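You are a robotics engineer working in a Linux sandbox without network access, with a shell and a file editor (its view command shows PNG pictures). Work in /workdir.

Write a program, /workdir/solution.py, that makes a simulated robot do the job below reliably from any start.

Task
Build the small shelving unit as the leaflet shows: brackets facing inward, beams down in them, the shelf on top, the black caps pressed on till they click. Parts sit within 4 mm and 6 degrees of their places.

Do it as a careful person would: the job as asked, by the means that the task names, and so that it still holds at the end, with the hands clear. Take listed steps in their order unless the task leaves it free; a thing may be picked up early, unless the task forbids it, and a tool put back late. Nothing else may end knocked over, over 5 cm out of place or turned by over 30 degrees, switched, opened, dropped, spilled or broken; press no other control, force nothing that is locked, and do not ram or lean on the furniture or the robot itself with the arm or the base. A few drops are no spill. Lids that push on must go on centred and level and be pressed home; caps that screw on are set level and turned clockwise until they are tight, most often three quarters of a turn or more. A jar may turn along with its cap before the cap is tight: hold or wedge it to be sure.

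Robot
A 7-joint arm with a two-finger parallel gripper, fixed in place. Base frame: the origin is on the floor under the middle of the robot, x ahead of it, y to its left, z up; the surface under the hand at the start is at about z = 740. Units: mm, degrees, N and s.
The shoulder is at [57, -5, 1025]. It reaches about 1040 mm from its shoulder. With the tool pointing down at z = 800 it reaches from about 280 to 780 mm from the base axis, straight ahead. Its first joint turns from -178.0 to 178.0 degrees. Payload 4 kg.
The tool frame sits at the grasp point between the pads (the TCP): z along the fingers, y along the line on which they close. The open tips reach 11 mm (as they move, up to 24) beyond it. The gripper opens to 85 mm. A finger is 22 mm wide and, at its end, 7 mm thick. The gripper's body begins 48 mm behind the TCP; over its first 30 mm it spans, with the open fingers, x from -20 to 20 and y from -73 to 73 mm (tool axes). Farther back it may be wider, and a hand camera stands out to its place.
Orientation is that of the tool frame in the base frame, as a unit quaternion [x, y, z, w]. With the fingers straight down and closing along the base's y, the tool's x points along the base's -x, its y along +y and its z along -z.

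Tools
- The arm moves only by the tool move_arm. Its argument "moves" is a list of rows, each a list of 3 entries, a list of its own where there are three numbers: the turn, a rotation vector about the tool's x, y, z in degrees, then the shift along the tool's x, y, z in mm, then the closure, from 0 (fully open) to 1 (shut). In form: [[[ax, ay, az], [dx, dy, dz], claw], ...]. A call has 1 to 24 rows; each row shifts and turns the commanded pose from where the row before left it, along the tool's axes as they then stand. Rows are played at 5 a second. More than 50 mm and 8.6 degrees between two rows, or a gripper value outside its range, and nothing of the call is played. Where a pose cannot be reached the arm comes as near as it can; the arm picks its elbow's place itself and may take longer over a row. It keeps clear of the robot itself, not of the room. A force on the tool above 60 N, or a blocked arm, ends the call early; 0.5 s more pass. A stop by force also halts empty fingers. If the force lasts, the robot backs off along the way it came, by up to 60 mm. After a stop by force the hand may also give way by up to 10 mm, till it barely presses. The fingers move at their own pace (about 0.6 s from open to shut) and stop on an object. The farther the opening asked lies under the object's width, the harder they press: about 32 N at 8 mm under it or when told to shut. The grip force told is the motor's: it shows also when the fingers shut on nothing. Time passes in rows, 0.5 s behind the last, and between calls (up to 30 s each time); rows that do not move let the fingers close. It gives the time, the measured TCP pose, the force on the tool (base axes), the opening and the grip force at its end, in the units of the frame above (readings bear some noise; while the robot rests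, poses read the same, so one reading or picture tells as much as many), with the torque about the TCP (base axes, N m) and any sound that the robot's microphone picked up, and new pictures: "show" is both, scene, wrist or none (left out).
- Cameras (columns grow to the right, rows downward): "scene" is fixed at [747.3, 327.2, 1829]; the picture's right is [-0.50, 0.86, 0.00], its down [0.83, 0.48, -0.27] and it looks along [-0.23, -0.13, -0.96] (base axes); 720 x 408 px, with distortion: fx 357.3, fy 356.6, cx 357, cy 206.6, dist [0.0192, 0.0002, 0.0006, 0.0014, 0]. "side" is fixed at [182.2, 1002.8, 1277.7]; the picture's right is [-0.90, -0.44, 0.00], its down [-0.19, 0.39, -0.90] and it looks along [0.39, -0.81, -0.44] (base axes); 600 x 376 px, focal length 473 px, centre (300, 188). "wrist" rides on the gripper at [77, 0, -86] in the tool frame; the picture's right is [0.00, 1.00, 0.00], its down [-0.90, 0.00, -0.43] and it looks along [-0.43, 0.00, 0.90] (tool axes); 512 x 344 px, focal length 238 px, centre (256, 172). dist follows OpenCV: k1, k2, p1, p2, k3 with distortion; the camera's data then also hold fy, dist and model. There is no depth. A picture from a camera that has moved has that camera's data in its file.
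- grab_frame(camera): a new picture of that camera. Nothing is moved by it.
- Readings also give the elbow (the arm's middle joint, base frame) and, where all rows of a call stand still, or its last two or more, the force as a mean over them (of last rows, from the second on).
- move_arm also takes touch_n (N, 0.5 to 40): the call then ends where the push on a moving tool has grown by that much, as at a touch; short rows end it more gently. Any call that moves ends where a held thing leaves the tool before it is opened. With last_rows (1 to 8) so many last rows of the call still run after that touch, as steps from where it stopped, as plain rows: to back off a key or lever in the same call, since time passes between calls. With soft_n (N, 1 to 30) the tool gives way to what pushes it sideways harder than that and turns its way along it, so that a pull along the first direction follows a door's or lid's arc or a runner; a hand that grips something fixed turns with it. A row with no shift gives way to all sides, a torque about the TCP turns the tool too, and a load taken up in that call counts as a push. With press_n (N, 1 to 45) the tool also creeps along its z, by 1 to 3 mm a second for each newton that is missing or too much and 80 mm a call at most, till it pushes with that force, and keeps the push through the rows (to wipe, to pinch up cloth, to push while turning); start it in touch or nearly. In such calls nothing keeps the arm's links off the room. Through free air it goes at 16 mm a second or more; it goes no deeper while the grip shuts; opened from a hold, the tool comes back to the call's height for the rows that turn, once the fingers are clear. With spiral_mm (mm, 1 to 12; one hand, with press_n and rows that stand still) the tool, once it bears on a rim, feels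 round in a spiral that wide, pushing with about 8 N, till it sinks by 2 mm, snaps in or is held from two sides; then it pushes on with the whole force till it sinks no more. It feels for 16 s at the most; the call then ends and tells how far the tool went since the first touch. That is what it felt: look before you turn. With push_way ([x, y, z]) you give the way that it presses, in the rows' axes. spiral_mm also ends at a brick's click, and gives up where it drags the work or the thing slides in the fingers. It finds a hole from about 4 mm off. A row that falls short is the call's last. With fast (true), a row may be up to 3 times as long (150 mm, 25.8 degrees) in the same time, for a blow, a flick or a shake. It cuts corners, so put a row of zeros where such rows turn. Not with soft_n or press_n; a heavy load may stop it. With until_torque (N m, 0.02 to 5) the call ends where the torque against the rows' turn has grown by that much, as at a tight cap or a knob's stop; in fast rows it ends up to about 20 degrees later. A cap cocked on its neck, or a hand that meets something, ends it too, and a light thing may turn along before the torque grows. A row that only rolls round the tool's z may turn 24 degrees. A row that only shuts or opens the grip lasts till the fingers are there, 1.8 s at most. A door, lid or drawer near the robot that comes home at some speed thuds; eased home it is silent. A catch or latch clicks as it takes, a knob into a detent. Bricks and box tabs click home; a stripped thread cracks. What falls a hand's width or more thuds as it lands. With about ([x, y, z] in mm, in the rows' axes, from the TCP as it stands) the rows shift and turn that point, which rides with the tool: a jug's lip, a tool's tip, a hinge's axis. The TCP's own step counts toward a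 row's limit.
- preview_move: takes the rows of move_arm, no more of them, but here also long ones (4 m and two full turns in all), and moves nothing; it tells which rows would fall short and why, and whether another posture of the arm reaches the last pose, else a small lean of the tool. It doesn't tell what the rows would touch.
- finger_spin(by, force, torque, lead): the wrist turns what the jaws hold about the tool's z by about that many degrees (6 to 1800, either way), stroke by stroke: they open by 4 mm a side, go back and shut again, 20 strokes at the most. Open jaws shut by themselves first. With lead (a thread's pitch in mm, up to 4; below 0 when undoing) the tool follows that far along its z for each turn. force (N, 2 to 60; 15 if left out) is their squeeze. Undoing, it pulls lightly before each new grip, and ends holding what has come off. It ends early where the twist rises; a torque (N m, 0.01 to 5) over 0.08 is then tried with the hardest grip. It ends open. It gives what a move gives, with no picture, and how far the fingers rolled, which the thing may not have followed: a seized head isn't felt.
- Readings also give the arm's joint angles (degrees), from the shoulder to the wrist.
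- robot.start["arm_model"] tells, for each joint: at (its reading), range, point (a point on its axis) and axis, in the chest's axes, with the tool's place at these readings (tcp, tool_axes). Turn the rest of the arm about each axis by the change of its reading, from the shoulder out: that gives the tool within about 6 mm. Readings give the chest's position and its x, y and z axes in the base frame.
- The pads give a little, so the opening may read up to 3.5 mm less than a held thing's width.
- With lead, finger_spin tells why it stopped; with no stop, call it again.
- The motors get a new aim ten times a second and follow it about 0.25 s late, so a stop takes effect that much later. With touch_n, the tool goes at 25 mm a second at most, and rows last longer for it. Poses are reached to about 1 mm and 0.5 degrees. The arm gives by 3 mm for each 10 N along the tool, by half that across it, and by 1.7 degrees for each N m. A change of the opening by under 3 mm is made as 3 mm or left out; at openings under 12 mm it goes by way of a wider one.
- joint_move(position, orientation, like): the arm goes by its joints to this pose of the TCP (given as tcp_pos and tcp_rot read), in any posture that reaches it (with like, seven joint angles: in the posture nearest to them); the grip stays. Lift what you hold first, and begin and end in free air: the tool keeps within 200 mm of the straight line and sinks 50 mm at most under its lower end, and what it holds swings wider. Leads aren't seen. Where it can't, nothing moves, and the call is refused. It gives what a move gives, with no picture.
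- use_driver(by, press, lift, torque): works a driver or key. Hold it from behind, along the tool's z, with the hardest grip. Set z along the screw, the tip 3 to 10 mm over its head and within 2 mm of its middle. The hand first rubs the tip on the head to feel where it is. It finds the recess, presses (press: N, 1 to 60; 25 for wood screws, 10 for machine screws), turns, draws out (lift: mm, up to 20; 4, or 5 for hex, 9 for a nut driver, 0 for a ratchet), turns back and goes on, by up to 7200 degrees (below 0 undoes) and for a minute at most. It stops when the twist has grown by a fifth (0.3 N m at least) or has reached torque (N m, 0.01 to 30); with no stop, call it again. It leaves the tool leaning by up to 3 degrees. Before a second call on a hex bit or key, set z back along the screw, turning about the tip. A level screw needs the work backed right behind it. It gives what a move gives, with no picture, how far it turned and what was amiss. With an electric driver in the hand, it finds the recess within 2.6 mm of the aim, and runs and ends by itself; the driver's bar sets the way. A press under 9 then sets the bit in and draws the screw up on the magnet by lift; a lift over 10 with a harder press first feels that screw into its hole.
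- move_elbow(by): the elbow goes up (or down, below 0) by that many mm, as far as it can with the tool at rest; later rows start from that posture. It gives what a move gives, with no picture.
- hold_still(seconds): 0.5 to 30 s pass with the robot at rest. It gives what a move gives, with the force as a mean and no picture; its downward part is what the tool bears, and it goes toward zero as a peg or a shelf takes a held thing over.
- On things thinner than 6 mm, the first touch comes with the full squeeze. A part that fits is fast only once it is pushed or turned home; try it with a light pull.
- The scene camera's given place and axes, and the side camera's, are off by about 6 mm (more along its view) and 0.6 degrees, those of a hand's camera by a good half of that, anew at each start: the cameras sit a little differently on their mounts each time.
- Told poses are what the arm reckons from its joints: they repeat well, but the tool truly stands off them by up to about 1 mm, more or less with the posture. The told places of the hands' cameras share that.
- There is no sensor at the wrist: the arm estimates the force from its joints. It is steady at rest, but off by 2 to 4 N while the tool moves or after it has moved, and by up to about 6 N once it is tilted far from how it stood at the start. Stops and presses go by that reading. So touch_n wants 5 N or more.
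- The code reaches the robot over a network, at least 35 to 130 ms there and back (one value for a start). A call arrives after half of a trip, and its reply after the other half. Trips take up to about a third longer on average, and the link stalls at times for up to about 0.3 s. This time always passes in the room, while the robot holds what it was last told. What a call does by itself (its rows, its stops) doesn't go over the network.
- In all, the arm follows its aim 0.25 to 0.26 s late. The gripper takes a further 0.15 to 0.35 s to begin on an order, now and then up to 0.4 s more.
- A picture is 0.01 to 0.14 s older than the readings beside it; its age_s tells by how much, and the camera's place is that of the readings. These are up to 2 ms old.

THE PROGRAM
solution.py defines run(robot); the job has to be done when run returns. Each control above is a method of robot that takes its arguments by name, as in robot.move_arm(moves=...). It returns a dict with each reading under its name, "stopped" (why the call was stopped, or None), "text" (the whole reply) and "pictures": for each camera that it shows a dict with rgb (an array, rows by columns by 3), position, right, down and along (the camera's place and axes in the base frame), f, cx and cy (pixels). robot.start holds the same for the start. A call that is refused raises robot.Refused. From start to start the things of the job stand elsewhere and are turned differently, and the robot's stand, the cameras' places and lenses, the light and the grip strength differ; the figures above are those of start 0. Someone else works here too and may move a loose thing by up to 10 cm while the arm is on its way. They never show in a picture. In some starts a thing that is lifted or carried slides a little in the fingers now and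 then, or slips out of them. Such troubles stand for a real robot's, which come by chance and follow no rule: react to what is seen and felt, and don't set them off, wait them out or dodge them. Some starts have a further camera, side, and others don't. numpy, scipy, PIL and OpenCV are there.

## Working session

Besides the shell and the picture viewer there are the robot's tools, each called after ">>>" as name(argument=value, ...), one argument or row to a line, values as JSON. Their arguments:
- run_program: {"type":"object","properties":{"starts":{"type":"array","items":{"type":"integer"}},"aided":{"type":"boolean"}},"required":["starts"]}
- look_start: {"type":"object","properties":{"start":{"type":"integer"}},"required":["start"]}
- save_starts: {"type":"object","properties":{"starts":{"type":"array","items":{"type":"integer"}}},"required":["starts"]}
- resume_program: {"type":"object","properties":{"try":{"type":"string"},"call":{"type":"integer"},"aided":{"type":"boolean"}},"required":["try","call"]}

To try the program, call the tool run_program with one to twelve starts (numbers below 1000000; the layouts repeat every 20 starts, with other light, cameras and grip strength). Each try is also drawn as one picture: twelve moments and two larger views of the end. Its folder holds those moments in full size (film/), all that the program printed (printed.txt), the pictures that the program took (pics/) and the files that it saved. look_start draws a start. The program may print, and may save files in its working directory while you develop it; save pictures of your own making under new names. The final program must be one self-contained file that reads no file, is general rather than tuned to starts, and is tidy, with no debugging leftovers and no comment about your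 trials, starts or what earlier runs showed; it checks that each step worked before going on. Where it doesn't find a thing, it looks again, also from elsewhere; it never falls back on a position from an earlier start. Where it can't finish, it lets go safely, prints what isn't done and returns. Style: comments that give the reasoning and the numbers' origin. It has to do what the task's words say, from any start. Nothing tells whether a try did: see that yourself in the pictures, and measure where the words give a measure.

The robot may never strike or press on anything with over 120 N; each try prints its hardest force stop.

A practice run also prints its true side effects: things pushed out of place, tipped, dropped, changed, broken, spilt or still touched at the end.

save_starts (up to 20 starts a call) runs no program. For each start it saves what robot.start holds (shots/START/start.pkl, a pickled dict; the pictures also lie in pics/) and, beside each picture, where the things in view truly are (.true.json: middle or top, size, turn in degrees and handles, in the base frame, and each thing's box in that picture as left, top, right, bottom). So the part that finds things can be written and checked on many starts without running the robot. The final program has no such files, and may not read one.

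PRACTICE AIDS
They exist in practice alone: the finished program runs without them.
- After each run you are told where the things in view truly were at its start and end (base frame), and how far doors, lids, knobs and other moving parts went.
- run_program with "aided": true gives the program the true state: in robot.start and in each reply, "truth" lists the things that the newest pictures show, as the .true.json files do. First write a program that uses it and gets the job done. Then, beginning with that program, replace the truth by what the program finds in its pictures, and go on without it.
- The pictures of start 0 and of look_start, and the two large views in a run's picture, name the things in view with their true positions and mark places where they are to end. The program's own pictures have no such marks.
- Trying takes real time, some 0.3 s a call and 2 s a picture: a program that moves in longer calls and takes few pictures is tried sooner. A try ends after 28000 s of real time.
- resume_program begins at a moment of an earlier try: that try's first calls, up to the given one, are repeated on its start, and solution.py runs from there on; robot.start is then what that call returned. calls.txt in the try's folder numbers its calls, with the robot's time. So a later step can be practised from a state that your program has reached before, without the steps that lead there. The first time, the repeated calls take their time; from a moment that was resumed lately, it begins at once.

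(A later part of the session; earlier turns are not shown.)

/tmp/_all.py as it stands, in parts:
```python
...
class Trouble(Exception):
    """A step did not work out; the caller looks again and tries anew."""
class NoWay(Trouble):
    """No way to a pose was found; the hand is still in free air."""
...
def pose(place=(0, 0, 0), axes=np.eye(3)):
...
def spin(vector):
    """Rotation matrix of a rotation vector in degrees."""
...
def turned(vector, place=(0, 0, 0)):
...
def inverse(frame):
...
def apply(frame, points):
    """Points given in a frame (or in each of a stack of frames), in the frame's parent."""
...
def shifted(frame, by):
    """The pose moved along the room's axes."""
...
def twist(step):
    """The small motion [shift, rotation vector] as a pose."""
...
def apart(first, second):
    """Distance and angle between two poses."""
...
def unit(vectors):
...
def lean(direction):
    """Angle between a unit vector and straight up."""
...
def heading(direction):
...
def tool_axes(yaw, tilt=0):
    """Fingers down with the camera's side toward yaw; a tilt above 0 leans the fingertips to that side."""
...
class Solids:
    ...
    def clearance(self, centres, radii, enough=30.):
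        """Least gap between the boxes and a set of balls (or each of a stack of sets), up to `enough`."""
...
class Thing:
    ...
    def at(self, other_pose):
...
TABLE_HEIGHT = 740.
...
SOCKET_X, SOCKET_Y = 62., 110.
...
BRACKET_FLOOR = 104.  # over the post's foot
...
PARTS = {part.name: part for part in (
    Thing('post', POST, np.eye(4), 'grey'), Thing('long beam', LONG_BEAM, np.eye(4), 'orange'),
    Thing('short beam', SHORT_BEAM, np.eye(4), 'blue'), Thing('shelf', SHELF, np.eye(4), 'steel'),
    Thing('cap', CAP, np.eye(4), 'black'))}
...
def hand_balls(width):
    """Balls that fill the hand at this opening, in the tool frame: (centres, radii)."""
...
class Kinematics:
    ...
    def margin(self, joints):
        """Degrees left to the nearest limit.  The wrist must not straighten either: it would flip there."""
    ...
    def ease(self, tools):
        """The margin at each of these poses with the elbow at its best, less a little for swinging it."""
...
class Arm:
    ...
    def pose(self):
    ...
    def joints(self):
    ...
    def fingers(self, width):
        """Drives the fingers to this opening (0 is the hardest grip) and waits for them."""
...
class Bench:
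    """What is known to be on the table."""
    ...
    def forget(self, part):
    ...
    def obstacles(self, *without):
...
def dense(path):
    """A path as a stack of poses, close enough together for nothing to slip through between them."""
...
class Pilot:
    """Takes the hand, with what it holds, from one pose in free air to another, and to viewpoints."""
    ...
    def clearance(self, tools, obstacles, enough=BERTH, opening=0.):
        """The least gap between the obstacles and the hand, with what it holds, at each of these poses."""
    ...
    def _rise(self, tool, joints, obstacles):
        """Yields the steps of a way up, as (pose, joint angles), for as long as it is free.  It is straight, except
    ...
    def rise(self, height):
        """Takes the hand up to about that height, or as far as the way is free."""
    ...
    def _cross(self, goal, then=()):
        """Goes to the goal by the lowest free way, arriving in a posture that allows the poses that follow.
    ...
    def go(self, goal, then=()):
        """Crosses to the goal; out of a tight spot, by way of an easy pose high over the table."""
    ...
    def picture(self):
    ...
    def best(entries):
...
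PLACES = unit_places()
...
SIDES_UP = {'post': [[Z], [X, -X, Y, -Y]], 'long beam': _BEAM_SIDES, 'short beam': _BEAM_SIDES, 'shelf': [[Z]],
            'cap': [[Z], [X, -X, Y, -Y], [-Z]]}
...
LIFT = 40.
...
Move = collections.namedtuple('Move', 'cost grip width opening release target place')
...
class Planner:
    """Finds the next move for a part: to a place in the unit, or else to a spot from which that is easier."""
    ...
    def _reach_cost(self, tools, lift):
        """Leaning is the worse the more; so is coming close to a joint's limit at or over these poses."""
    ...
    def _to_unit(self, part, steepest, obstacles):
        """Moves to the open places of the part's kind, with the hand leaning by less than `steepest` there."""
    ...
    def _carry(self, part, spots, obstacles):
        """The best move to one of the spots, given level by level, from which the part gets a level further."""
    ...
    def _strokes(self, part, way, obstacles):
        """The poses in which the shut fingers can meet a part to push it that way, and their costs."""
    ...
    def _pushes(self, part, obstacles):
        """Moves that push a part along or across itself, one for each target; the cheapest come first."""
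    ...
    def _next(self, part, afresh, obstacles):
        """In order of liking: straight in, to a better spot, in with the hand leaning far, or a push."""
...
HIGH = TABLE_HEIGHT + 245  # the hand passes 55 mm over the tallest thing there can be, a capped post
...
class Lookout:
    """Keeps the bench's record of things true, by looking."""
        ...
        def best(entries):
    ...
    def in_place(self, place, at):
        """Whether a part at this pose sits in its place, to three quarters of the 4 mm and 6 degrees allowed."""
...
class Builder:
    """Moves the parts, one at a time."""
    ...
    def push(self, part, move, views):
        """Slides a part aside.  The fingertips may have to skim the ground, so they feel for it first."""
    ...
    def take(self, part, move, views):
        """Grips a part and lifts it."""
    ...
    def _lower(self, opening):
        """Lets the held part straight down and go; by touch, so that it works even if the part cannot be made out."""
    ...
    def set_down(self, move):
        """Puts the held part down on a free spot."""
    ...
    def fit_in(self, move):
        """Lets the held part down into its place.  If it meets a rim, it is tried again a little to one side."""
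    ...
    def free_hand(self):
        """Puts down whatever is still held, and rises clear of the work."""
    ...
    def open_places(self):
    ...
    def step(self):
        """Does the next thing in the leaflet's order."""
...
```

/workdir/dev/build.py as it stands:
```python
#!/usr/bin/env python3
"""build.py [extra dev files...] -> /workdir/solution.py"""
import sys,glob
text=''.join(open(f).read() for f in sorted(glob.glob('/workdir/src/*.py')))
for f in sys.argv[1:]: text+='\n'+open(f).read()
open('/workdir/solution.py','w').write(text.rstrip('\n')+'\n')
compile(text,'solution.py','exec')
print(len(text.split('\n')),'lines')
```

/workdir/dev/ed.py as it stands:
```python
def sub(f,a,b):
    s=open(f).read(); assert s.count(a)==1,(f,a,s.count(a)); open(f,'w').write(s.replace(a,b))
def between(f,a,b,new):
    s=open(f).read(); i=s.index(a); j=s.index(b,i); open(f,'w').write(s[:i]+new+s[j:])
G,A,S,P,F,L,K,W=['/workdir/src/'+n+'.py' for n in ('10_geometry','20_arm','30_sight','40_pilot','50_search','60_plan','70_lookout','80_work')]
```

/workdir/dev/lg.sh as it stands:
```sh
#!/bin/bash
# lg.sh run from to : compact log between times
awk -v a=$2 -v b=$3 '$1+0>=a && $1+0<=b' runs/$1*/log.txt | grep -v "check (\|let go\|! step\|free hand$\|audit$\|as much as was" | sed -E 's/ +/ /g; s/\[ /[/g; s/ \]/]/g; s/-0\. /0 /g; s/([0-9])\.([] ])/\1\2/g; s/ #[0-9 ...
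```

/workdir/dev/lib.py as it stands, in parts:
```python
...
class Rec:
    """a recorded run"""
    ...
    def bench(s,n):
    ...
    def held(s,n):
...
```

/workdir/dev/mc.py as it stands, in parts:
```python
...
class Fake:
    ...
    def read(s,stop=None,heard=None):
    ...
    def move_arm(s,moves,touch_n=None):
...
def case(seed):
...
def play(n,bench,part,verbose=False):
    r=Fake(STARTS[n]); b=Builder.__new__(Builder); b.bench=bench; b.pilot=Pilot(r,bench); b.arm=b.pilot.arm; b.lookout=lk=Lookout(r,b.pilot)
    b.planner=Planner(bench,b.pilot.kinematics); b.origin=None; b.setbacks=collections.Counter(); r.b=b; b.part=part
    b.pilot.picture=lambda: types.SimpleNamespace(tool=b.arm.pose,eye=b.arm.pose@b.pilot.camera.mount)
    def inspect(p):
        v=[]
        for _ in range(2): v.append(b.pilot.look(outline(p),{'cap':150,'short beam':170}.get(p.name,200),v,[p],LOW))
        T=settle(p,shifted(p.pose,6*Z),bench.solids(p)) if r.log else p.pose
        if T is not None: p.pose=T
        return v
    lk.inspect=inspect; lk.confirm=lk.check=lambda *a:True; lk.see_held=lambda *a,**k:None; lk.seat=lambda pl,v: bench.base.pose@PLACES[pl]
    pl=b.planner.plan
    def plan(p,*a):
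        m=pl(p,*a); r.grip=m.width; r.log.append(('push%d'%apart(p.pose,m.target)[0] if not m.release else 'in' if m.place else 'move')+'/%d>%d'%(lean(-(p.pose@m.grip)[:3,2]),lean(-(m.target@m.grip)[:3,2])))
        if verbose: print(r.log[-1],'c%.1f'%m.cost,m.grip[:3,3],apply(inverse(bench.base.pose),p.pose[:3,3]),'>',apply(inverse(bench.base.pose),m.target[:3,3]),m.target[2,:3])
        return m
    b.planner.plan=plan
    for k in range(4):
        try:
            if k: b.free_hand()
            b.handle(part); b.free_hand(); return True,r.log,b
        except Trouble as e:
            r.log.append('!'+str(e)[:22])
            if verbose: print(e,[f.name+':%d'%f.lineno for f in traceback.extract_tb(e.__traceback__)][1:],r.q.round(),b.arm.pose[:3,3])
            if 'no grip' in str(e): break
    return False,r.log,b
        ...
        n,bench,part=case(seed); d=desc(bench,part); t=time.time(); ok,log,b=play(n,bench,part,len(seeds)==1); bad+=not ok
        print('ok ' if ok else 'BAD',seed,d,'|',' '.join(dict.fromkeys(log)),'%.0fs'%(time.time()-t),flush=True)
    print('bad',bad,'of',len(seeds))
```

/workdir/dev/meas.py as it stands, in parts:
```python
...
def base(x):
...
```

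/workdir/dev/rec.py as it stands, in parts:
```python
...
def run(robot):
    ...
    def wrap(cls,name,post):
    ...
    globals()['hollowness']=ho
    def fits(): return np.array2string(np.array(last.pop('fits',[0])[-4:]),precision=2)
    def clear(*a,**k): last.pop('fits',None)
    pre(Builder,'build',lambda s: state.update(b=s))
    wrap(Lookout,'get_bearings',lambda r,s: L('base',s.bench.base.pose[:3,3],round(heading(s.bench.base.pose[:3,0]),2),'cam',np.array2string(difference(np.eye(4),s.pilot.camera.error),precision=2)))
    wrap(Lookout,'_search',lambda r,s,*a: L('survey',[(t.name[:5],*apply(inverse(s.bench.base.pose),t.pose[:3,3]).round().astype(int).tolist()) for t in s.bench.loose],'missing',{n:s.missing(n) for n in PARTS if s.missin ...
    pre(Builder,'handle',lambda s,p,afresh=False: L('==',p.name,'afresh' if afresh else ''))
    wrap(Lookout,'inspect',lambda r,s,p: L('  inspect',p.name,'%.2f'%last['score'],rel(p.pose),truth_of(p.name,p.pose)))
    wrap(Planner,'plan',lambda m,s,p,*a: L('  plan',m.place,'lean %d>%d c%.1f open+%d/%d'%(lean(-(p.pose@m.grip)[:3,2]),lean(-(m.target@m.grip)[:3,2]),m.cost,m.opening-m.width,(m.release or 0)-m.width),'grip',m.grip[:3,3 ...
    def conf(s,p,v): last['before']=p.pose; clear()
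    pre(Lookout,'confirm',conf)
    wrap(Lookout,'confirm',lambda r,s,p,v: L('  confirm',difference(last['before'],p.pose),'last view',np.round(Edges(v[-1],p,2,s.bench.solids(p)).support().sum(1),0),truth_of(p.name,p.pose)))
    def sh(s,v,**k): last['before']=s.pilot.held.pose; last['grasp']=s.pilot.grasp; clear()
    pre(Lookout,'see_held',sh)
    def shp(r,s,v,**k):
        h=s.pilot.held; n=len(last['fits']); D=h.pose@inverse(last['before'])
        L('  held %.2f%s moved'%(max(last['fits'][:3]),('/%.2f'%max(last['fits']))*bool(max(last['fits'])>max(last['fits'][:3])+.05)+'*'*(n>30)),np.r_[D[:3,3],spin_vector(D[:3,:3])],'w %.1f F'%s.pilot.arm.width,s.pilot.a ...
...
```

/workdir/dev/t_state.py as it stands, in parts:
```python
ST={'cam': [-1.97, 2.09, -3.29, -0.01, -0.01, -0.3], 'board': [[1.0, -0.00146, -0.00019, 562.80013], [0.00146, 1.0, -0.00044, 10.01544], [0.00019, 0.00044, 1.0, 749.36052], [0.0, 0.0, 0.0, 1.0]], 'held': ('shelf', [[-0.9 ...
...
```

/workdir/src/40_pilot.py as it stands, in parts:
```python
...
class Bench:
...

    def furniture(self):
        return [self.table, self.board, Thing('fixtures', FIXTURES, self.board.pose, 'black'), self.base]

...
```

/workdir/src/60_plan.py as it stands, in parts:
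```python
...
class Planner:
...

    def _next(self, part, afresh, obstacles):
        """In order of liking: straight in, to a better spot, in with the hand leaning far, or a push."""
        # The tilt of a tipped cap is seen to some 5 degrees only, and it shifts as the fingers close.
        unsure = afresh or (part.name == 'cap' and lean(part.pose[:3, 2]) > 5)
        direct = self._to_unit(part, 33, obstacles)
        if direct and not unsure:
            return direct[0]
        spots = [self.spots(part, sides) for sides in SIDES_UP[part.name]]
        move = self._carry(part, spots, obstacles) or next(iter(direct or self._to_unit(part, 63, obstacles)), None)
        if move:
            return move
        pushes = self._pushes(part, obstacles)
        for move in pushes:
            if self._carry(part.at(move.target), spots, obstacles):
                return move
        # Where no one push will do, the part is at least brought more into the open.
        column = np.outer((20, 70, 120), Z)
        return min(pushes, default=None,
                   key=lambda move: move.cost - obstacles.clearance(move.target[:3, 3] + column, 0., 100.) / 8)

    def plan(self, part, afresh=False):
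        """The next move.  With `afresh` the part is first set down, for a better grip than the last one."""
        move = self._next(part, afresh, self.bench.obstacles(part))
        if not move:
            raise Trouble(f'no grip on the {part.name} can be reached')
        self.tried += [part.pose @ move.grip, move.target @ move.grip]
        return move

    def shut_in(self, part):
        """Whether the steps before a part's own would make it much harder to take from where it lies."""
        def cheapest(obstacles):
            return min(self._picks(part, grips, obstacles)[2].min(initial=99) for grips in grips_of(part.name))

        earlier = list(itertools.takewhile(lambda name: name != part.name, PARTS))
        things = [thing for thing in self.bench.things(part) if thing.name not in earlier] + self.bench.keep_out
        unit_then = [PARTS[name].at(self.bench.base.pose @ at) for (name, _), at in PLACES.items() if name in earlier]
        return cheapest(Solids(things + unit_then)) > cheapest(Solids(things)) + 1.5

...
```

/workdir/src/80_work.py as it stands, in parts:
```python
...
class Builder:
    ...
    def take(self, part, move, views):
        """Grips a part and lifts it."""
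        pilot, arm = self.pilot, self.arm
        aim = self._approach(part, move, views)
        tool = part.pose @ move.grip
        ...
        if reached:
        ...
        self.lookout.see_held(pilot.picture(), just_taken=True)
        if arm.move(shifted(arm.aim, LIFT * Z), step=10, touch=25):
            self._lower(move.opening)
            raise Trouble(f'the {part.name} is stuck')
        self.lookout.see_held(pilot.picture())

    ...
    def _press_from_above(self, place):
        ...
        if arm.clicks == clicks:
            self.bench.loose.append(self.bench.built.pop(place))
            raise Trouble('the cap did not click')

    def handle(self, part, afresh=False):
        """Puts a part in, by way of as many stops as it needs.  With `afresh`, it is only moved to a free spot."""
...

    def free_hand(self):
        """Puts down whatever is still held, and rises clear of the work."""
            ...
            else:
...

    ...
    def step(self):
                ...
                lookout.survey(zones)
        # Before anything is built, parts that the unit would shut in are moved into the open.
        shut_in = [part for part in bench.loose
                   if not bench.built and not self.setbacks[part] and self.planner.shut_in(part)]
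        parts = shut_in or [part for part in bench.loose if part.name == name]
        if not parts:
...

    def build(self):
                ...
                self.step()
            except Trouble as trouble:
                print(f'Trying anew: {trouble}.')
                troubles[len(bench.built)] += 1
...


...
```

View /workdir/v/a.png

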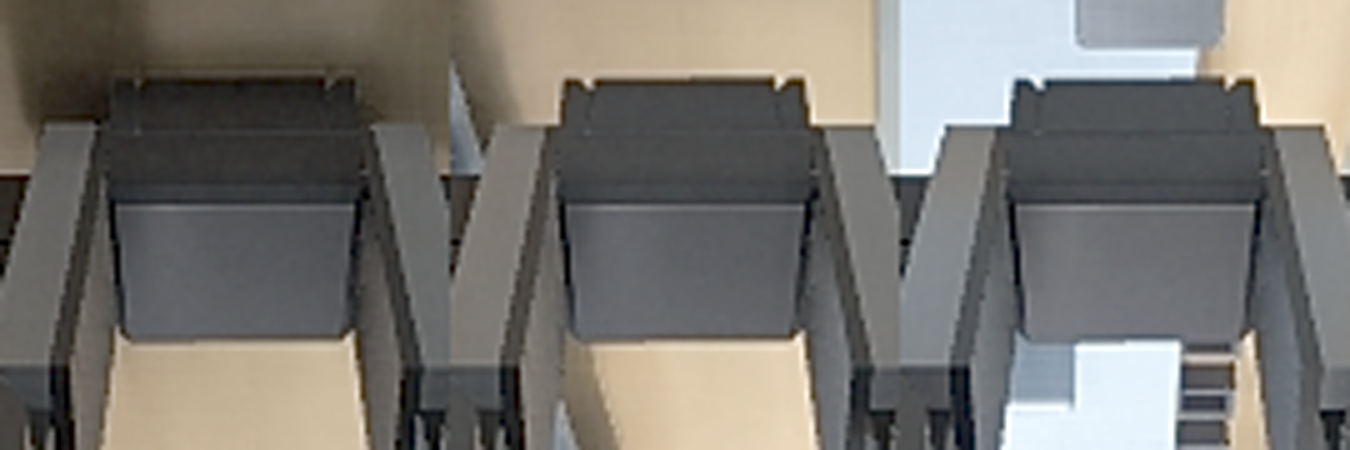

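```bash
cd /workdir && cat > dev/e20.py <<'E'
from ed import *
between(L,'    def _next(self','    def shut_in(self','''    def _next(self, part, afresh, obstacles):
        """In order of liking: straight in, to a better spot, in with the hand leaning far, or a push."""
        direct = [] if afresh else self._to_unit(part, 33, obstacles)
        # The tilt of a tipped cap is seen to some 5 degrees only, and it shifts as the fingers close.
        if direct and not (part.name == 'cap' and lean(part.pose[:3, 2]) > 5):
            return direct[0]
        spots = [self.spots(part, sides) for sides in SIDES_UP[part.name]]
        move = self._carry(part, spots, obstacles)
        if not (move or afresh):
            move = next(iter(direct or self._to_unit(part, 63, obstacles)), None)
        if move:
            return move
        pushes = self._pushes(part, obstacles)
        for move in pushes:
            if self._carry(part.at(move.target), spots, obstacles):
                return move
        # Where no one push will do, the part is at least brought more into the open.
        column = np.outer((20, 70, 120), Z)
        return min(pushes, default=None,
                   key=lambda move: move.cost - obstacles.clearance(move.target[:3, 3] + column, 0., 100.) / 8)

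    def plan(self, part, afresh=False):
        """The next move, or None if there is none.  With `afresh` it does not go into the unit."""
        move = self._next(part, afresh, self.bench.obstacles(part))
        if move:
            self.tried += [part.pose @ move.grip, move.target @ move.grip]
        return move

''')
sub(P,'''    def furniture(self):
''','''    def unbuild(self, place):
        """Counts the part in a place as loose again, and gives it."""
        self.loose.append(self.built.pop(place))
        return self.loose[-1]

    def among_posts(self, part):
        """Whether a part lies on the base, under where the beams go."""
        return (abs(apply(inverse(self.base.pose), part.pose[:3, 3])) < [SOCKET_X, SOCKET_Y, 70]).all()

    def furniture(self):
''')
sub(K,"                self.bench.loose.append(self.bench.built.pop(place))\n","                self.bench.unbuild(place)\n")
sub(W,"            self.bench.loose.append(self.bench.built.pop(place))\n","            self.bench.unbuild(place)\n")
sub(W,'''        if arm.move(shifted(arm.aim, LIFT * Z), step=10, touch=25):
            self._lower(move.opening)
            raise Trouble(f'the {part.name} is stuck')
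''','''        in_unit = self.origin[2, 3] - self.bench.base.pose[2, 3] > BRACKET_FLOOR  # then it has to clear the posts
        if arm.move(shifted(arm.aim, (LIFT + 25 * in_unit) * Z), step=10, touch=25):
            self._lower(move.opening)
            raise Trouble(f'the {part.name} is stuck')
''')
between(W,'    def handle(self','    def free_hand(self','''    def _beam_over(self, part):
        """The place of a beam that is over a fallen part and can be taken out again, or None.  Long ones go first."""
        built = self.bench.built
        if not self.bench.among_posts(part) or ('shelf', 0) in built:
            return None
        return min((place for place in built if 'beam' in place[0]), default=None,
                   key=lambda place: (place[0] != 'long beam', apart(built[place].pose, part.pose)[0]))

    def handle(self, part, afresh=False):
        """Puts a part in, by way of as many stops as it needs.  With `afresh`, it is only moved to a free spot."""
        for _ in range(8):
            views = self.lookout.inspect(part)
            for place in self.open_places():  # a part that slips just over its place may fall right into it
                if not afresh and place[0] == part.name != 'cap' and self.lookout.in_place(place, part.pose):
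                    self.bench.forget(part)
                    self.bench.built[place] = part
                    return None
            move = self.planner.plan(part, afresh)
            if move and move.release:
                self.take(part, move, views)
                if move.place:
                    return self.fit_in(move)
                self.set_down(move)
                if afresh:
                    return None
            elif place := self._beam_over(part):  # the hand is wider than the gap between the long beams
                return self.handle(self.bench.unbuild(place), afresh=True)
            elif move:
                self.push(part, move, views)
            else:
                raise Trouble(f'no grip on the {part.name} can be reached')
        raise Trouble(f'the {part.name} does not come to lie as it should')

''')
between(W,"        # Before anything is built, parts that","        parts = shut_in or",'''        # Parts of later steps that the unit would shut in are first moved into the open.
        shut_in = [part for part in bench.loose if part.name != name and (
            bench.among_posts(part) or not (bench.built or self.setbacks[part]) and self.planner.shut_in(part))]
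''')
E
cd dev && python3 e20.py && cd .. && python3 dev/build.py dev/rec.py && cd dev && python3 - <<'E'
s=open('mc.py').read()
s=s.replace("m=pl(p,*a); r.grip=m.width;","m=pl(p,*a); b.part=p\n        if not m: r.log.append('none'); return m\n        r.grip=m.width;")
s=s.replace('''    for k in range(4):
        try:
            if k: b.free_hand()
            b.handle(part); b.free_hand(); return True,r.log,b
''','''    n0=len(bench.built); k=0; lk.missing=lambda name:0; b.setbacks.update({p:1 for p in bench.loose if p is not part}); b.setbacks[part]=-1
    for _ in range(12):
        try:
            if k>3: break
            b.free_hand(); b.step()
            if len(bench.built)>n0: b.free_hand(); return True,r.log,b
''').replace("            r.log.append('!'+str(e)[:22])\n","            r.log.append('!'+str(e)[:22]); k+=1\n").replace("' '.join(dict.fromkeys(log))","' '.join(k for k,_ in itertools.groupby(log))")
open('mc.py','w').write(s)
E
(timeout 500 python3 mc.py '[1006,1039]' > /tmp/mc_a.txt 2>&1 & timeout 500 python3 mc.py '[1080,1002]' > /tmp/mc_b.txt 2>&1; wait); cat /tmp/mc_a.txt /tmp/mc_b.txt | cut -c1-250
```

```text
2163 lines
ok  1006 short beam built6 x413 [-1 10 14] yaw51 up[ 0. -1.  0.] | none move/0>0 move/14>14 in/0>0 17s
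BAD 1039 short beam built6 x513 [ -1 -53  19] yaw-27 up[0. 0. 1.] | none move/0>0 move/29>29 !no free way !no viewpoint 193s
bad 1 of 2
ok  1080 short beam built7 x513 [ -2 -67  19] yaw13 up[ 0.  0. -1.] | push20/59>59 move/0>0 push20/40>40 move/0>0 in/14>15 in/0>0 31s
ok  1002 short beam built7 x413 [ -34 -212   11] yaw40 up[-0.1 -1.  -0.2] | move/57>29 !no free way move/29>59 in/0>0 43s
bad 0 of 2
```

```bash
cd /workdir/dev && cat > m2.py <<'E'
from mc import *
go=Pilot.go; N=[0]
def g(s,goal,then=()):
    try: return go(s,goal,then)
    except NoWay:
        N[0]+=1
        if N[0] in (1,3,14):
            obs=s.bench.obstacles(); B=inverse(s.bench.base.pose); print('NOWAY held',bool(s.held),'from',s.arm.joints.round(),apply(B,s.arm.aim[:3,3]),s.arm.aim[:3,2],s.arm.aim[:3,0],'to',apply(B,goal[:3,3]),'clear',s.clearance(s.arm.aim,obs,40),s.arm.width)
            print(' up',[(apply(B,t[:3,3]).round().tolist(),round(float(s.clearance(t,obs,40))),round(float(s.kinematics.margin(q)))) for t,q in s._rise(s.arm.aim,s.arm.joints,obs)][:8])
        if N[0]==int(sys.argv[2]): sys.exit()
        raise
Pilot.go=g
n,bench,part=case(int(sys.argv[1])); print(play(n,bench,part,True)[:2])
E
timeout 500 python3 m2.py 1039 14 2>&1 | cut -c1-330; timeout 200 python3 m2.py 1002 1 | cut -c1-330
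```

```text
move/0>0 c3.8 [-21.     0.    15.99] [-62.   0. 123.] > [-115. -450.    2.] [0. 0. 1.]
move/29>29 c6.1 [-24.     0.    17.31] [ -1.03 -53.34  19.  ] > [-115.  480.    2.] [0. 0. 1.]
NOWAY held True from [ -3.  29.  -1. 134. 127.  17.  29.] [-22.22 -42.08  76.31] [ 0.44 -0.23 -0.87] [-0.76  0.41 -0.5 ] to [-127.    500.78   39.31] clear 6.453606813372062 12.0
 up [([-22.0, -42.0, 79.0], 7, 8), ([-22.0, -42.0, 82.0], 7, 7), ([-22.0, -42.0, 85.0], 7, 6), ([-22.0, -42.0, 88.0], 8, 6), ([-22.0, -42.0, 91.0], 9, 5)]
no free way ['step:2022', 'handle:1977', 'set_down:1889', '_hover:1875', 'g:4', 'go:967'] [ -3.  29.  -1. 134. 127.  17.  29.] [490.78 -82.08 825.31]
NOWAY held True from [ -3.  29.  -1. 134. 127.  17.  29.] [-22.22 -42.08  76.31] [ 0.44 -0.23 -0.87] [-0.76  0.41 -0.5 ] to [-139.    480.     39.31] clear 6.453606813372062 12.0
 up [([-22.0, -42.0, 79.0], 7, 8), ([-22.0, -42.0, 82.0], 7, 7), ([-22.0, -42.0, 85.0], 7, 6), ([-22.0, -42.0, 88.0], 8, 6), ([-22.0, -42.0, 91.0], 9, 5)]
NOWAY held False from [ 10.  19.   9. 139. 109.  12.  43.] [-59.75 -22.15 114.43] [ 0.44 -0.23 -0.87] [-0.76  0.41 -0.5 ] to [ 35.11 -83.63 183.15] clear 31.867918471813546 21.999999999999996
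 up []
move/57>29 c6.1 [-14.72 -16.58   0.  ] [ -33.88 -212.41   11.05] > [ -69.  -450.    43.5] [-1.  0.  0.]
NOWAY held True from [ -57.   52.   22.  131.  -77.   74. -162.] [ -46.4  -218.86   68.17] [ 0.7   0.47 -0.54] [0.31 0.48 0.82] to [ -52.42 -450.     78.22] clear 22.78740515223366 22.0
 up [([-46.0, -239.0, 98.0], 33, 9), ([-66.0, -251.0, 118.0], 33, 7), ([-66.0, -251.0, 121.0], 33, 6), ([-66.0, -251.0, 124.0], 33, 5), ([-66.0, -251.0, 127.0], 34, 5), ([-66.0, -251.0, 130.0], 34, 4)]
```

```bash
cd /workdir && cat > dev/e21.py <<'E'
from ed import *
between(P,'    def go(self','    def picture(self','''    def _go_aloft(self):
        """Goes to an easy pose high over the table, and tells whether there was a way."""
        arm, outward = self.arm, heading(self.arm.aim[:3, 3])
        aloft = spin(outward * Z) @ [520, 0, TABLE_HEIGHT + 400]
        stops = sorted((pose(aloft, tool_axes(outward + yaw)) for yaw in (0, 90, -90)),
                       key=lambda stop: apart(arm.aim, stop)[1])
        for _ in range(4):
            if any(self._cross(stop) for stop in stops):
                return True
            # The joints are planned with wide margins, so the robot itself may well get higher.
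            higher = shifted(arm.aim, 50 * Z)
            room = self.clearance(dense([arm.aim, higher]), self.bench.obstacles())
            if room.min() < min(room[0] - 2, 3) or higher[2, 3] > aloft[2]:
                break
            arm.move(higher, step=10)
        return False

    def go(self, goal, then=()):
        """Crosses to the goal, directly or else from aloft."""
        if not (self._cross(goal, then) or self._go_aloft() and self._cross(goal, then)):
            raise NoWay('no free way')

''')
E
cd dev && python3 e21.py && (timeout 500 python3 mc.py '[1039,1006]' > /tmp/mc_a.txt 2>&1 & timeout 500 python3 mc.py '[1002,1080]' > /tmp/mc_b.txt 2>&1; wait); cat /tmp/mc_a.txt /tmp/mc_b.txt | cut -c1-250
```

```text
ok  1039 short beam built6 x513 [ -1 -53  19] yaw-27 up[0. 0. 1.] | none move/0>0 move/29>29 in/0>0 32s
ok  1006 short beam built6 x413 [-1 10 14] yaw51 up[ 0. -1.  0.] | none move/0>0 move/14>14 in/0>0 16s
bad 0 of 2
ok  1002 short beam built7 x413 [ -34 -212   11] yaw40 up[-0.1 -1.  -0.2] | move/57>29 short [ -54.   37.   26.  131.  -69.   77. -172.] !the arm fell short short [ -54.   37.   27.  131.  -69.   77. -172.] short [ -53.   37.   28.  131.  -69.   78. 
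ok  1080 short beam built7 x513 [ -2 -67  19] yaw13 up[ 0.  0. -1.] | push20/59>59 move/0>0 push20/40>40 move/0>0 in/14>15 in/0>0 29s
bad 0 of 2
```

```bash
cd /workdir && sed -n 60,100p dev/lib.py; grep -n "short beam\|seat\|let go" runs/024_start308/log.txt | sed -n 1,200p | awk '/== short/{p=1} p' | head -8 | cut -c1-130
```

```text
    """a recorded run"""
    def __init__(s,name):
        s.dir=glob.glob(f'/workdir/runs/{name}*')[0]; D=pickle.load(open(s.dir+'/data.pkl','rb')); s.start=D['start']; s.E=D['views']
        s.cam=Camera(s.start['pictures']['wrist'],P(s.start)); s._v={}
        cal=[n for n,e in enumerate(s.E) if {'locate_base','get_bearings'} & set(e['caller']) and '_overview' not in e['caller']]; V=[s.view(n) for n in cal[-9:]]
        b=Thing('base',BASE,s.E[cal[-1]]['base'],'steel'); bench=Bench(b.pose)
        b,_=calibrate(b,V[:5],bench.solids(bench.base)); balance_colours(b,V[:5]); b,s.share=calibrate(b,V,bench.solids(bench.base)); s.base=b
    def view(s,n):
        if n not in s._v:
            p=dict(s.E[n]['picture']); p['rgb']=cv2.imdecode(p['rgb'],1); s._v[n]=View(s.cam,p,s.E[n]['width'])
        return s._v[n]
    def bench(s,n):
        e=s.E[n]; b=Bench(e['board']); b.base=b.base.at(e['base']); b.loose=[PARTS[k].at(p) for k,p in e['loose']]; b.built={k:PARTS[k[0]].at(p) for k,p in e['built'].items()}
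        return b
    def held(s,n):
        h=s.E[n]['held']; return h and PARTS[h[0]].at(s.view(n).tool@h[1])
class Pics:
    """a run without data.pkl"""
    def __init__(s,name):
        s.dir=glob.glob(f'/workdir/runs/{name}*')[0]
        s.F=sorted(glob.glob(s.dir+'/pics/*_wrist.png'),key=lambda f:int(os.path.basename(f).split('_')[0]))
        st=pickle.load(open('/workdir/shots/0/start.pkl','rb')); c=Camera(st['pictures']['wrist'],P(st)); p0=s.pic(0)
        s.cam=Camera(p0,camera_pose(p0)@inverse(c.told_mount))
        B=np.array(open(s.dir+'/log.txt').readline().split('[')[1].split(']')[0].split(),float)
        V=[s.view(n) for n in range(9)]; b=Thing('base',BASE,pose(B),'steel'); bench=Bench(b.pose)
        b,_=calibrate(b,V[:5],bench.solids(bench.base)); balance_colours(b,V[:5]); s.base,s.share=calibrate(b,V,bench.solids(bench.base))
    def pic(s,n):
        p=json.load(open(s.F[n][:-3]+'json')); p['rgb']=cv2.imread(s.F[n])[...,::-1].copy(); return p
    def view(s,n): return View(s.cam,s.pic(n+1),85)
87: 490.8 #277 v72 == short beam 
88: 503.6 #285 v74   inspect short beam 0.67 [ -68.3 -275.2   11. ] x[-0. -1.  0.] z[-0.  0.  1.] | err [0.5 0.3 0.3] tilt 0 yaw -
89: 503.6 #285 v74   plan ('short beam', 0) lean 0>0 c2.5 open+14/22 grip [14.  0. 20.] 
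94: 535.6 #302 v78   seat [0.1  0.73] [-0.3 -0.1  0.  -0. ] part [ 1.1  0.9 76.4]
96: 537.5 #305 v79   seat [0.17 0.79] [-0.4 -0.1  0.  -0. ] part [-0.3 -0.4 75.7]
99: 546.3 #309 v80   let go
100: 550.7 #314 v81   check ('short beam', 0) [0.88] | err [ 0.3 -0.6  0.6] tilt 0 yaw 180.0
101: 550.7 #314 v81 == short beam 
```

```bash
cd /workdir && cat > dev/e22.py <<'E'
from ed import *
sub(W,'''            except Trouble as trouble:
                print(f'Trying anew: {trouble}.')''','''            except (Trouble, ValueError) as trouble:  # the latter is numpy's answer to a fit with nothing to go by
                print(f'Trying anew: {trouble}.')''')
sub(W,'''        except Trouble as trouble:
            print(f'Stopped: {trouble}.')''','''        except (Trouble, ValueError, robot.Refused) as trouble:
            print(f'Stopped: {trouble}.')''')
E
cd dev && python3 e22.py && cat > mk_resume.py <<'E'
# mk_resume.py RUN viewindex  -> dev/t_state.py : Builder starts in the state of that view
from lib import *
import re
run,n=sys.argv[1],int(sys.argv[2]); R=Rec(run); v=R.E[n]
cam=re.search(r'cam \[(.*)\]',open(R.dir+'/log.txt').read()).group(1).split()
L=lambda T: np.round(np.array(T,float),5).tolist()
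st=dict(cam=[float(x) for x in cam],wood=L(R.cam.wood),gains=L(R.cam.gains),board=L(v['board']),held=v['held'] and (v['held'][0],L(v['held'][1])),loose=[(a,L(b)) for a,b in v['loose']],built={k:L(T) for k,T in v['built'].items()},model=R.start['arm_model'],chest=R.start['chest position'])
open('/workdir/dev/t_state.py','w').write('ST=%r\n'%st+'''
def _restore(b,robot):
    r=robot.move_arm(moves=[[[0,0,0],[0,0,0],1. if ST['held'] else 0.]]*2,show='wrist') if not hasattr(robot,'__getattr__') or True else 0
    class R:
        start=dict(r,arm_model=ST['model'],**{'chest position':ST['chest']})
        def __getattr__(s,n): return getattr(robot,n)
    rb=R(); b.bench=Bench(np.array(ST['board'])); b.pilot=Pilot(rb,b.bench); b.arm=b.pilot.arm
    b.lookout=Lookout(rb,b.pilot); b.planner=Planner(b.bench,b.pilot.kinematics); b.setbacks=collections.Counter(); b.origin=None
    c=b.pilot.camera; c.error=twist(np.array(ST['cam'])); c.wood,c.gains=np.float32(ST['wood']),np.float32(ST['gains'])
    b.bench.loose=[PARTS[a].at(np.array(T)) for a,T in ST['loose']]
    b.bench.built={k:PARTS[k[0]].at(np.array(T)) for k,T in ST['built'].items()}
    if ST['held']: b.pilot.held=PARTS[ST['held'][0]].at(np.array(ST['held'][1])); b.pilot.grasp=b.pilot.held.pose; b.arm.closure=1.
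Builder.__init__=_restore
Lookout.get_bearings=lambda s:None
''')
E
cat > t_drop.py <<'E'
# practice: put the first part of a kind where a fall might leave it, and forget it
DROPS=[('short beam',(-5,-10,190),50)]
STOP_AT=8
_fi=Builder.fit_in
def fi(s,move):
    if DROPS and DROPS[0][0]==s.pilot.held.name:
        _,at,yaw=DROPS.pop(0); B=s.bench.base.pose; T=pose(apply(B,at),spin(yaw*Z)@move.target[:3,:3])
        s.pilot.go(shifted(T@inverse(s.pilot.held.pose),40*Z)); s.arm.move(shifted(s.arm.aim,-80*Z),step=8,touch=7); s.arm.fingers(40); s.pilot.held=None
        raise Trouble('practice drop')
    _fi(s,move)
Builder.fit_in=fi
Builder.open_places=lambda s:[p for p in list(PLACES)[:STOP_AT] if p not in s.bench.built]
E
python3 mk_resume.py 024_start308 72 && cd .. && python3 dev/build.py dev/t_state.py dev/t_drop.py dev/rec.py
```

```text
2203 lines
```

>>> resume_program(
  try="024_start308",
  call=277,
  aided=true,
)

```text
start 308: the program ran to its end; ended at 1271 s after 429 calls; force stops 0; side effects: none; picture: runs/027_start308/film.png
truly, at the start (base frame, mm): shelving post middle [714.0, -135.0, 829.0], turned -90.0 degrees; shelving post middle [714.0, -191.0, 829.0], turned -90.0 degrees; shelving post middle [714.0, -247.0, 829.0], turned -90.0 degrees; shelving post middle [714.0, -303.0, 829.0], turned -90.0 degrees; long beam middle [638.0, -215.0, 760.0], turned -90.0 degrees; long beam middle [591.0, -215.0, 760.0], turned -90.0 degrees; short beam middle [545.0, -215.0, 760.0], turned -90.0 degrees; short beam middle [470.0, -202.0, 760.0], turned -14.0 degrees; steel shelf middle [663.0, 330.0, 776.0], turned -90.0 degrees; post cap middle [586.0, 470.0, 754.0], turned -119.0 degrees; post cap middle [514.0,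 371.0, 757.0], turned -58.0 degrees; post cap middle [465.0, 279.0, 754.0], turned 51.0 degrees; post cap middle [502.0, 217.0, 757.0], turned -178.0 degrees; shelving base middle [613.0, 60.0, 766.0], turned -90.0 degrees; shelving kit board middle [613.0, 60.0, 751.0], turned -90.0 degrees
truly, at the end (base frame, mm): shelving post middle [669.0, 165.0, 837.0], turned -180.0 degrees; shelving post middle [556.0, 165.0, 837.0], turned -90.0 degrees; shelving post middle [669.0, -44.0, 837.0], turned 90.0 degrees; shelving post middle [557.0, -44.0, 837.0], turned 0.0 degrees; long beam middle [551.0, 60.0, 872.0], turned -90.0 degrees; long beam middle [675.0, 61.0, 872.0], turned -90.0 degrees; short beam middle [614.0, -50.0, 872.0], turned -180.0 degrees; short beam middle [613.0, 170.0, 872.0], turned 0.0 degrees; steel shelf middle [663.0, 330.0, 776.0], turned -90.0 degrees; post cap middle [586.0, 470.0, 754.0], turned -118.0 degrees; post cap middle [514.0, 371.0, 757.0], turned -58.0 degrees; post cap middle [464.0, 279.0, 754.0], turned 52.0 degrees; post cap middle [502.0, 217.0, 757.0], turned -178.0 degrees; shelving base middle [613.0, 60.0, 766.0], turned -90.0 degrees; shelving kit board middle [613.0, 60.0, 751.0], turned -90.0 degrees
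truly, parts that move: gift box right side turns from 90 (shut) to 0 (open) degrees: 0 at the start, 0 to 0 on the way, 0 at the end; gift box right front ear turns from 90 (shut) to 0 (open) degrees: -0 at the start, -0 to -0 on the way, -0 at the end
Trying anew: practice drop.
Trying anew: stopped in row 5: the held thing left the tool.
Trying anew: the held thing left the tool.
The unit is built.
```

```bash
cd /workdir && dev/lg.sh 027_start308 0 9999 125 | grep -v "held\|seat\|confirm" | head -60
```

```text
 491.7 v0 base [613.7 60.5 749.5] 0.01 cam [-5.14 -0.03 2.3 0.15 0.09 -0.15]
 526.5 v4 == short beam 
 540.8 v6 inspect short beam 0.68 [-68.2 -275.2 11] x[0 -1 0] z[0 0 1] | err [0.6 0.3 0.3] tilt 0 yaw -90.0
 540.8 v6 plan ('short beam', 0) lean 0>0 c2.5 open+14/22 grip [14 0 20] 
 641.5 v22 survey [('shelf', 50, 270, 14), ('short', -143, -262, 11), ('cap', -148, 218, 5), ('cap', -111, 157, 8), ('cap', -
 641.5 v22 == short beam 
 655.8 v24 inspect short beam 0.79 [-4.9 -7.8 19] x[0.65 0.76 -0] z[0 0 1] | err [0.8 0.7 0.5] tilt 0 yaw -131.0
 655.8 v24 logerr plan AttributeError("'NoneType' object has no attribute 'place'")
 655.8 v24 == long beam afresh
 672.3 v26 inspect long beam 0.81 [-61.6 -0.1 123.1] x[0 1 -0] z[0 0 1] | err [1.1 0.3 0.6] tilt 0 yaw -90.0
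 672.3 v26 plan None lean 0>0 c3.8 open+22/22 grip [21 0 16] [-115 -450 2] x[-1 0 0] z[0 0 1]
 752.7 v35 == short beam afresh
 776.3 v37 inspect short beam 0.77 [-5 -8.4 19] x[0.65 0.76 -0] z[0 0 1] | err [0.7 0.1 0.5] tilt 0 yaw -131.0
 776.3 v37 plan None lean 15>14 c4.0 open+22/22 grip [-5.2 0 19.3] [-92 240 11] x[-0.5 -0.87 0] z[0 0 1]
 814.2 v41 == long beam 
 825.1 v43 inspect long beam 0.85 [-114.7 -450.1 2] x[-1 0 -0] z[0 0 1] | err [0.1 0.4 0.2] tilt 0 yaw 0.0
 825.1 v43 plan ('long beam', 1) lean 0>0 c2.7 open+22/22 grip [-21 0 16] 
 937.5 v59 survey [('shelf', 50, 270, 14), ('short', -143, -262, 11), ('cap', -148, 218, 5), ('cap', -111, 157, 8), ('cap', -
 937.5 v59 == long beam 
 954.7 v61 inspect long beam 0.70 [-72.9 -461.1 -3] x[1 0.02 0] z[0.02 -1 0] | err [-0.2 -0.6 0.1] tilt 90 yaw 1.0
 954.7 v61 plan None lean 59>29 c6.8 open+22/22 grip [-7.7 16.6 0] [-115 -450 91.5] x[0 0 -1] z[1 0 -0]
1077.2 v77 survey [('shelf', 50, 270, 14), ('short', -143, -262, 11), ('cap', -148, 218, 5), ('cap', -111, 157, 8), ('cap', -
1077.2 v77 == long beam 
1099.2 v79 inspect long beam 0.78 [-80.3 -411.8 2] x[-1 0.05 -0] z[0 0 1] | err [0.5 -0.3 0.2] tilt 0 yaw -3.0
1099.2 v79 plan ('long beam', 1) lean 0>0 c4.2 open+22/22 grip [21 0 24] 
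1186.9 v90 == short beam 
1192.8 v92 inspect short beam 0.68 [-143.5 -262.5 10.4] x[0.96 -0.24 0.16] z[-0.17 -0.02 0.99] | err [0.2 0 -0.3] tilt 10 yaw
1192.8 v92 plan ('short beam', 0) lean 9>0 c1.0 open+22/22 grip [0 0 16] 
1229.0 v98 == short beam 
1237.1 v100 inspect short beam 0.69 [-91.6 240.4 11] x[-0.5 -0.86 0] z[0 0 1] | err [1 -0.1 0.7] tilt 0 yaw 60.0
1237.1 v100 plan ('short beam', 1) lean 0>0 c1.3 open+22/22 grip [0 0 16] 
1270.6 v106 end cpu 43
```

```bash
cd /workdir && python3 - <<'E'
s=open('dev/rec.py').read()
s=s.replace("wrap(Planner,'plan',lambda m,s,p,*a: L('  plan',m.place,","wrap(Planner,'plan',lambda m,s,p,*a: L('  plan none') if not m else L('  plan',m.place,")
open('dev/rec.py','w').write(s)
E
grep -n "== cap" runs/024_start303/log.txt | head -1; cat > dev/t_drop.py <<'E'
DROPS=[('cap',(-82,20,30),10),('cap',(10,133,30),0)]
_fi=Builder.fit_in
def fi(s,move):
    if DROPS and DROPS[0][0]==s.pilot.held.name:
        # practice: set the cap down a little way out, then shove it up against the unit with the hand leaning
        _,at,yaw=DROPS.pop(0); B=s.bench.base.pose; at=np.array(at,float); out=unit(at*[abs(at[0])>50,abs(at[1])>100,0])
        h=s.pilot.held; best=None
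        for roll in range(0,360,90):
            T=B@turned((yaw+roll)*Z,np.r_[at[:2]+out[:2]*70,8]); tool=T@inverse(h.pose)
            c=s.pilot.clearance(shifted(tool,25*Z),s.bench.obstacles(),40)+min(s.pilot.kinematics.ease(tool[None])[0],15)
            if best is None or c>best[0]: best=c,T
        s.set_down(Move(0,inverse(h.pose),25,47,47,best[1],None)); s.pilot.rise(HIGH)
        part=s.bench.loose[-1]; views=s.lookout.inspect(part); obs=s.bench.obstacles(part)
        way=-B[:3,:3]@out; tools,costs=s.planner._strokes(part,way,obs); cen,rad=hand_balls(0)
        for dist in (62,58,54,50,45,40):
            ends=shifted(tools,dist*way+2*Z); ok=(obs.clearance(apply(ends,cen),rad,5.)>2)&np.isfinite(s.planner._reach_cost(ends,LIFT))
            if ok.any(): break
        k=np.argmin(np.where(ok,costs,np.inf)); print('practice push',dist,lean(-tools[k][:3,2]))
        s.push(part,Move(0,inverse(part.pose)@tools[k],0,0,None,shifted(part.pose,dist*way),None),views)
        raise Trouble('practice')
    _fi(s,move)
Builder.fit_in=fi
_ph=Builder._press_home; SKIP=[1]
def ph(s,c,m):
    if m==26 and SKIP: SKIP.pop(); return
    _ph(s,c,m)
Builder._press_home=ph
E
n=$(grep "== cap" runs/024_start303/log.txt | head -1 | sed -E 's/.* v([0-9]+) .*/\1/'); cd dev && python3 mk_resume.py 024_start303 $n && cd .. && python3 dev/build.py dev/t_state.py dev/t_drop.py dev/rec.py
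```

```text
3:  71.5 #47 v15 == cap afresh
2218 lines
```

```bash
cd /workdir && l=$(grep "== cap $" runs/024_start303/log.txt | head -1); echo $l; n=$(echo $l | sed -E 's/.* v([0-9]+) .*/\1/'); cd dev && python3 mk_resume.py 024_start303 $n && cd .. && python3 dev/build.py dev/t_state.py dev/t_drop.py dev/rec.py
```

```text
961.4 #534 v128 == cap
2218 lines
```

>>> resume_program(
  try="024_start303",
  call=534,
  aided=true,
)

```text
start 303: the program ran to its end; ended at 2426 s after 837 calls; force stops 0; side effects: none; picture: runs/028_start303/film.png
truly, at the start (base frame, mm): shelving post middle [614.0, -136.0, 829.0], turned -90.0 degrees; shelving post middle [614.0, -192.0, 829.0], turned -90.0 degrees; shelving post middle [614.0, -248.0, 829.0], turned -90.0 degrees; shelving post middle [614.0, -304.0, 829.0], turned -90.0 degrees; long beam middle [538.0, -215.0, 760.0], turned -90.0 degrees; long beam middle [491.0, -215.0, 760.0], turned -90.0 degrees; short beam middle [406.0, -228.0, 760.0], turned -169.0 degrees; short beam middle [358.0, -9.0, 746.0], turned 91.0 degrees; steel shelf middle [563.0, 330.0, 776.0], turned -90.0 degrees; post cap middle [574.0, 489.0, 748.0], turned -51.0 degrees; post cap middle [460.0, 412.0, 757.0], turned 71.0 degrees; post cap middle [404.0, 223.0, 757.0], turned 95.0 degrees; post cap middle [641.0, 169.0, 757.0], turned 70.0 degrees; shelving base middle [513.0, 60.0, 766.0], turned -90.0 degrees; shelving kit board middle [513.0, 60.0, 751.0], turned -90.0 degrees; shelving leaflet middle [828.0, 273.0, 873.0], turned -73.0 degrees
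truly, at the end (base frame, mm): shelving post middle [570.0, 165.0, 837.0], turned -180.0 degrees; shelving post middle [457.0, 165.0, 837.0], turned -90.0 degrees; shelving post middle [570.0, -44.0, 837.0], turned 90.0 degrees; shelving post middle [456.0, -44.0, 837.0], turned 0.0 degrees; long beam middle [451.0, 61.0, 872.0], turned -90.0 degrees; long beam middle [575.0, 60.0, 872.0], turned -90.0 degrees; short beam middle [513.0, -50.0, 872.0], turned 180.0 degrees; short beam middle [513.0, 170.0, 872.0], turned 0.0 degrees; steel shelf middle [512.0, 61.0, 896.0], turned 90.0 degrees; post cap middle [575.0, 170.0, 917.0], turned -180.0 degrees; post cap middle [451.0, 170.0, 917.0], turned 90.0 degrees; post cap middle [575.0, -50.0, 917.0], turned 180.0 degrees; post cap middle [451.0, -50.0, 917.0], turned 180.0 degrees; shelving base middle [513.0, 60.0, 766.0], turned -90.0 degrees; shelving kit board middle [513.0, 60.0, 751.0], turned -90.0 degrees
practice push 62 19.999999999999993
Trying anew: practice.
practice push 62 19.999999999999993
Trying anew: the cap has moved.
Trying anew: the cap has moved.
Trying anew: the cap does not go in.
Trying anew: the cap did not click.
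Trying anew: the cap is not where it was.
Trying anew: the cap has moved.
Trying anew: the fingers did not get hold of the cap.
The unit is built.
```

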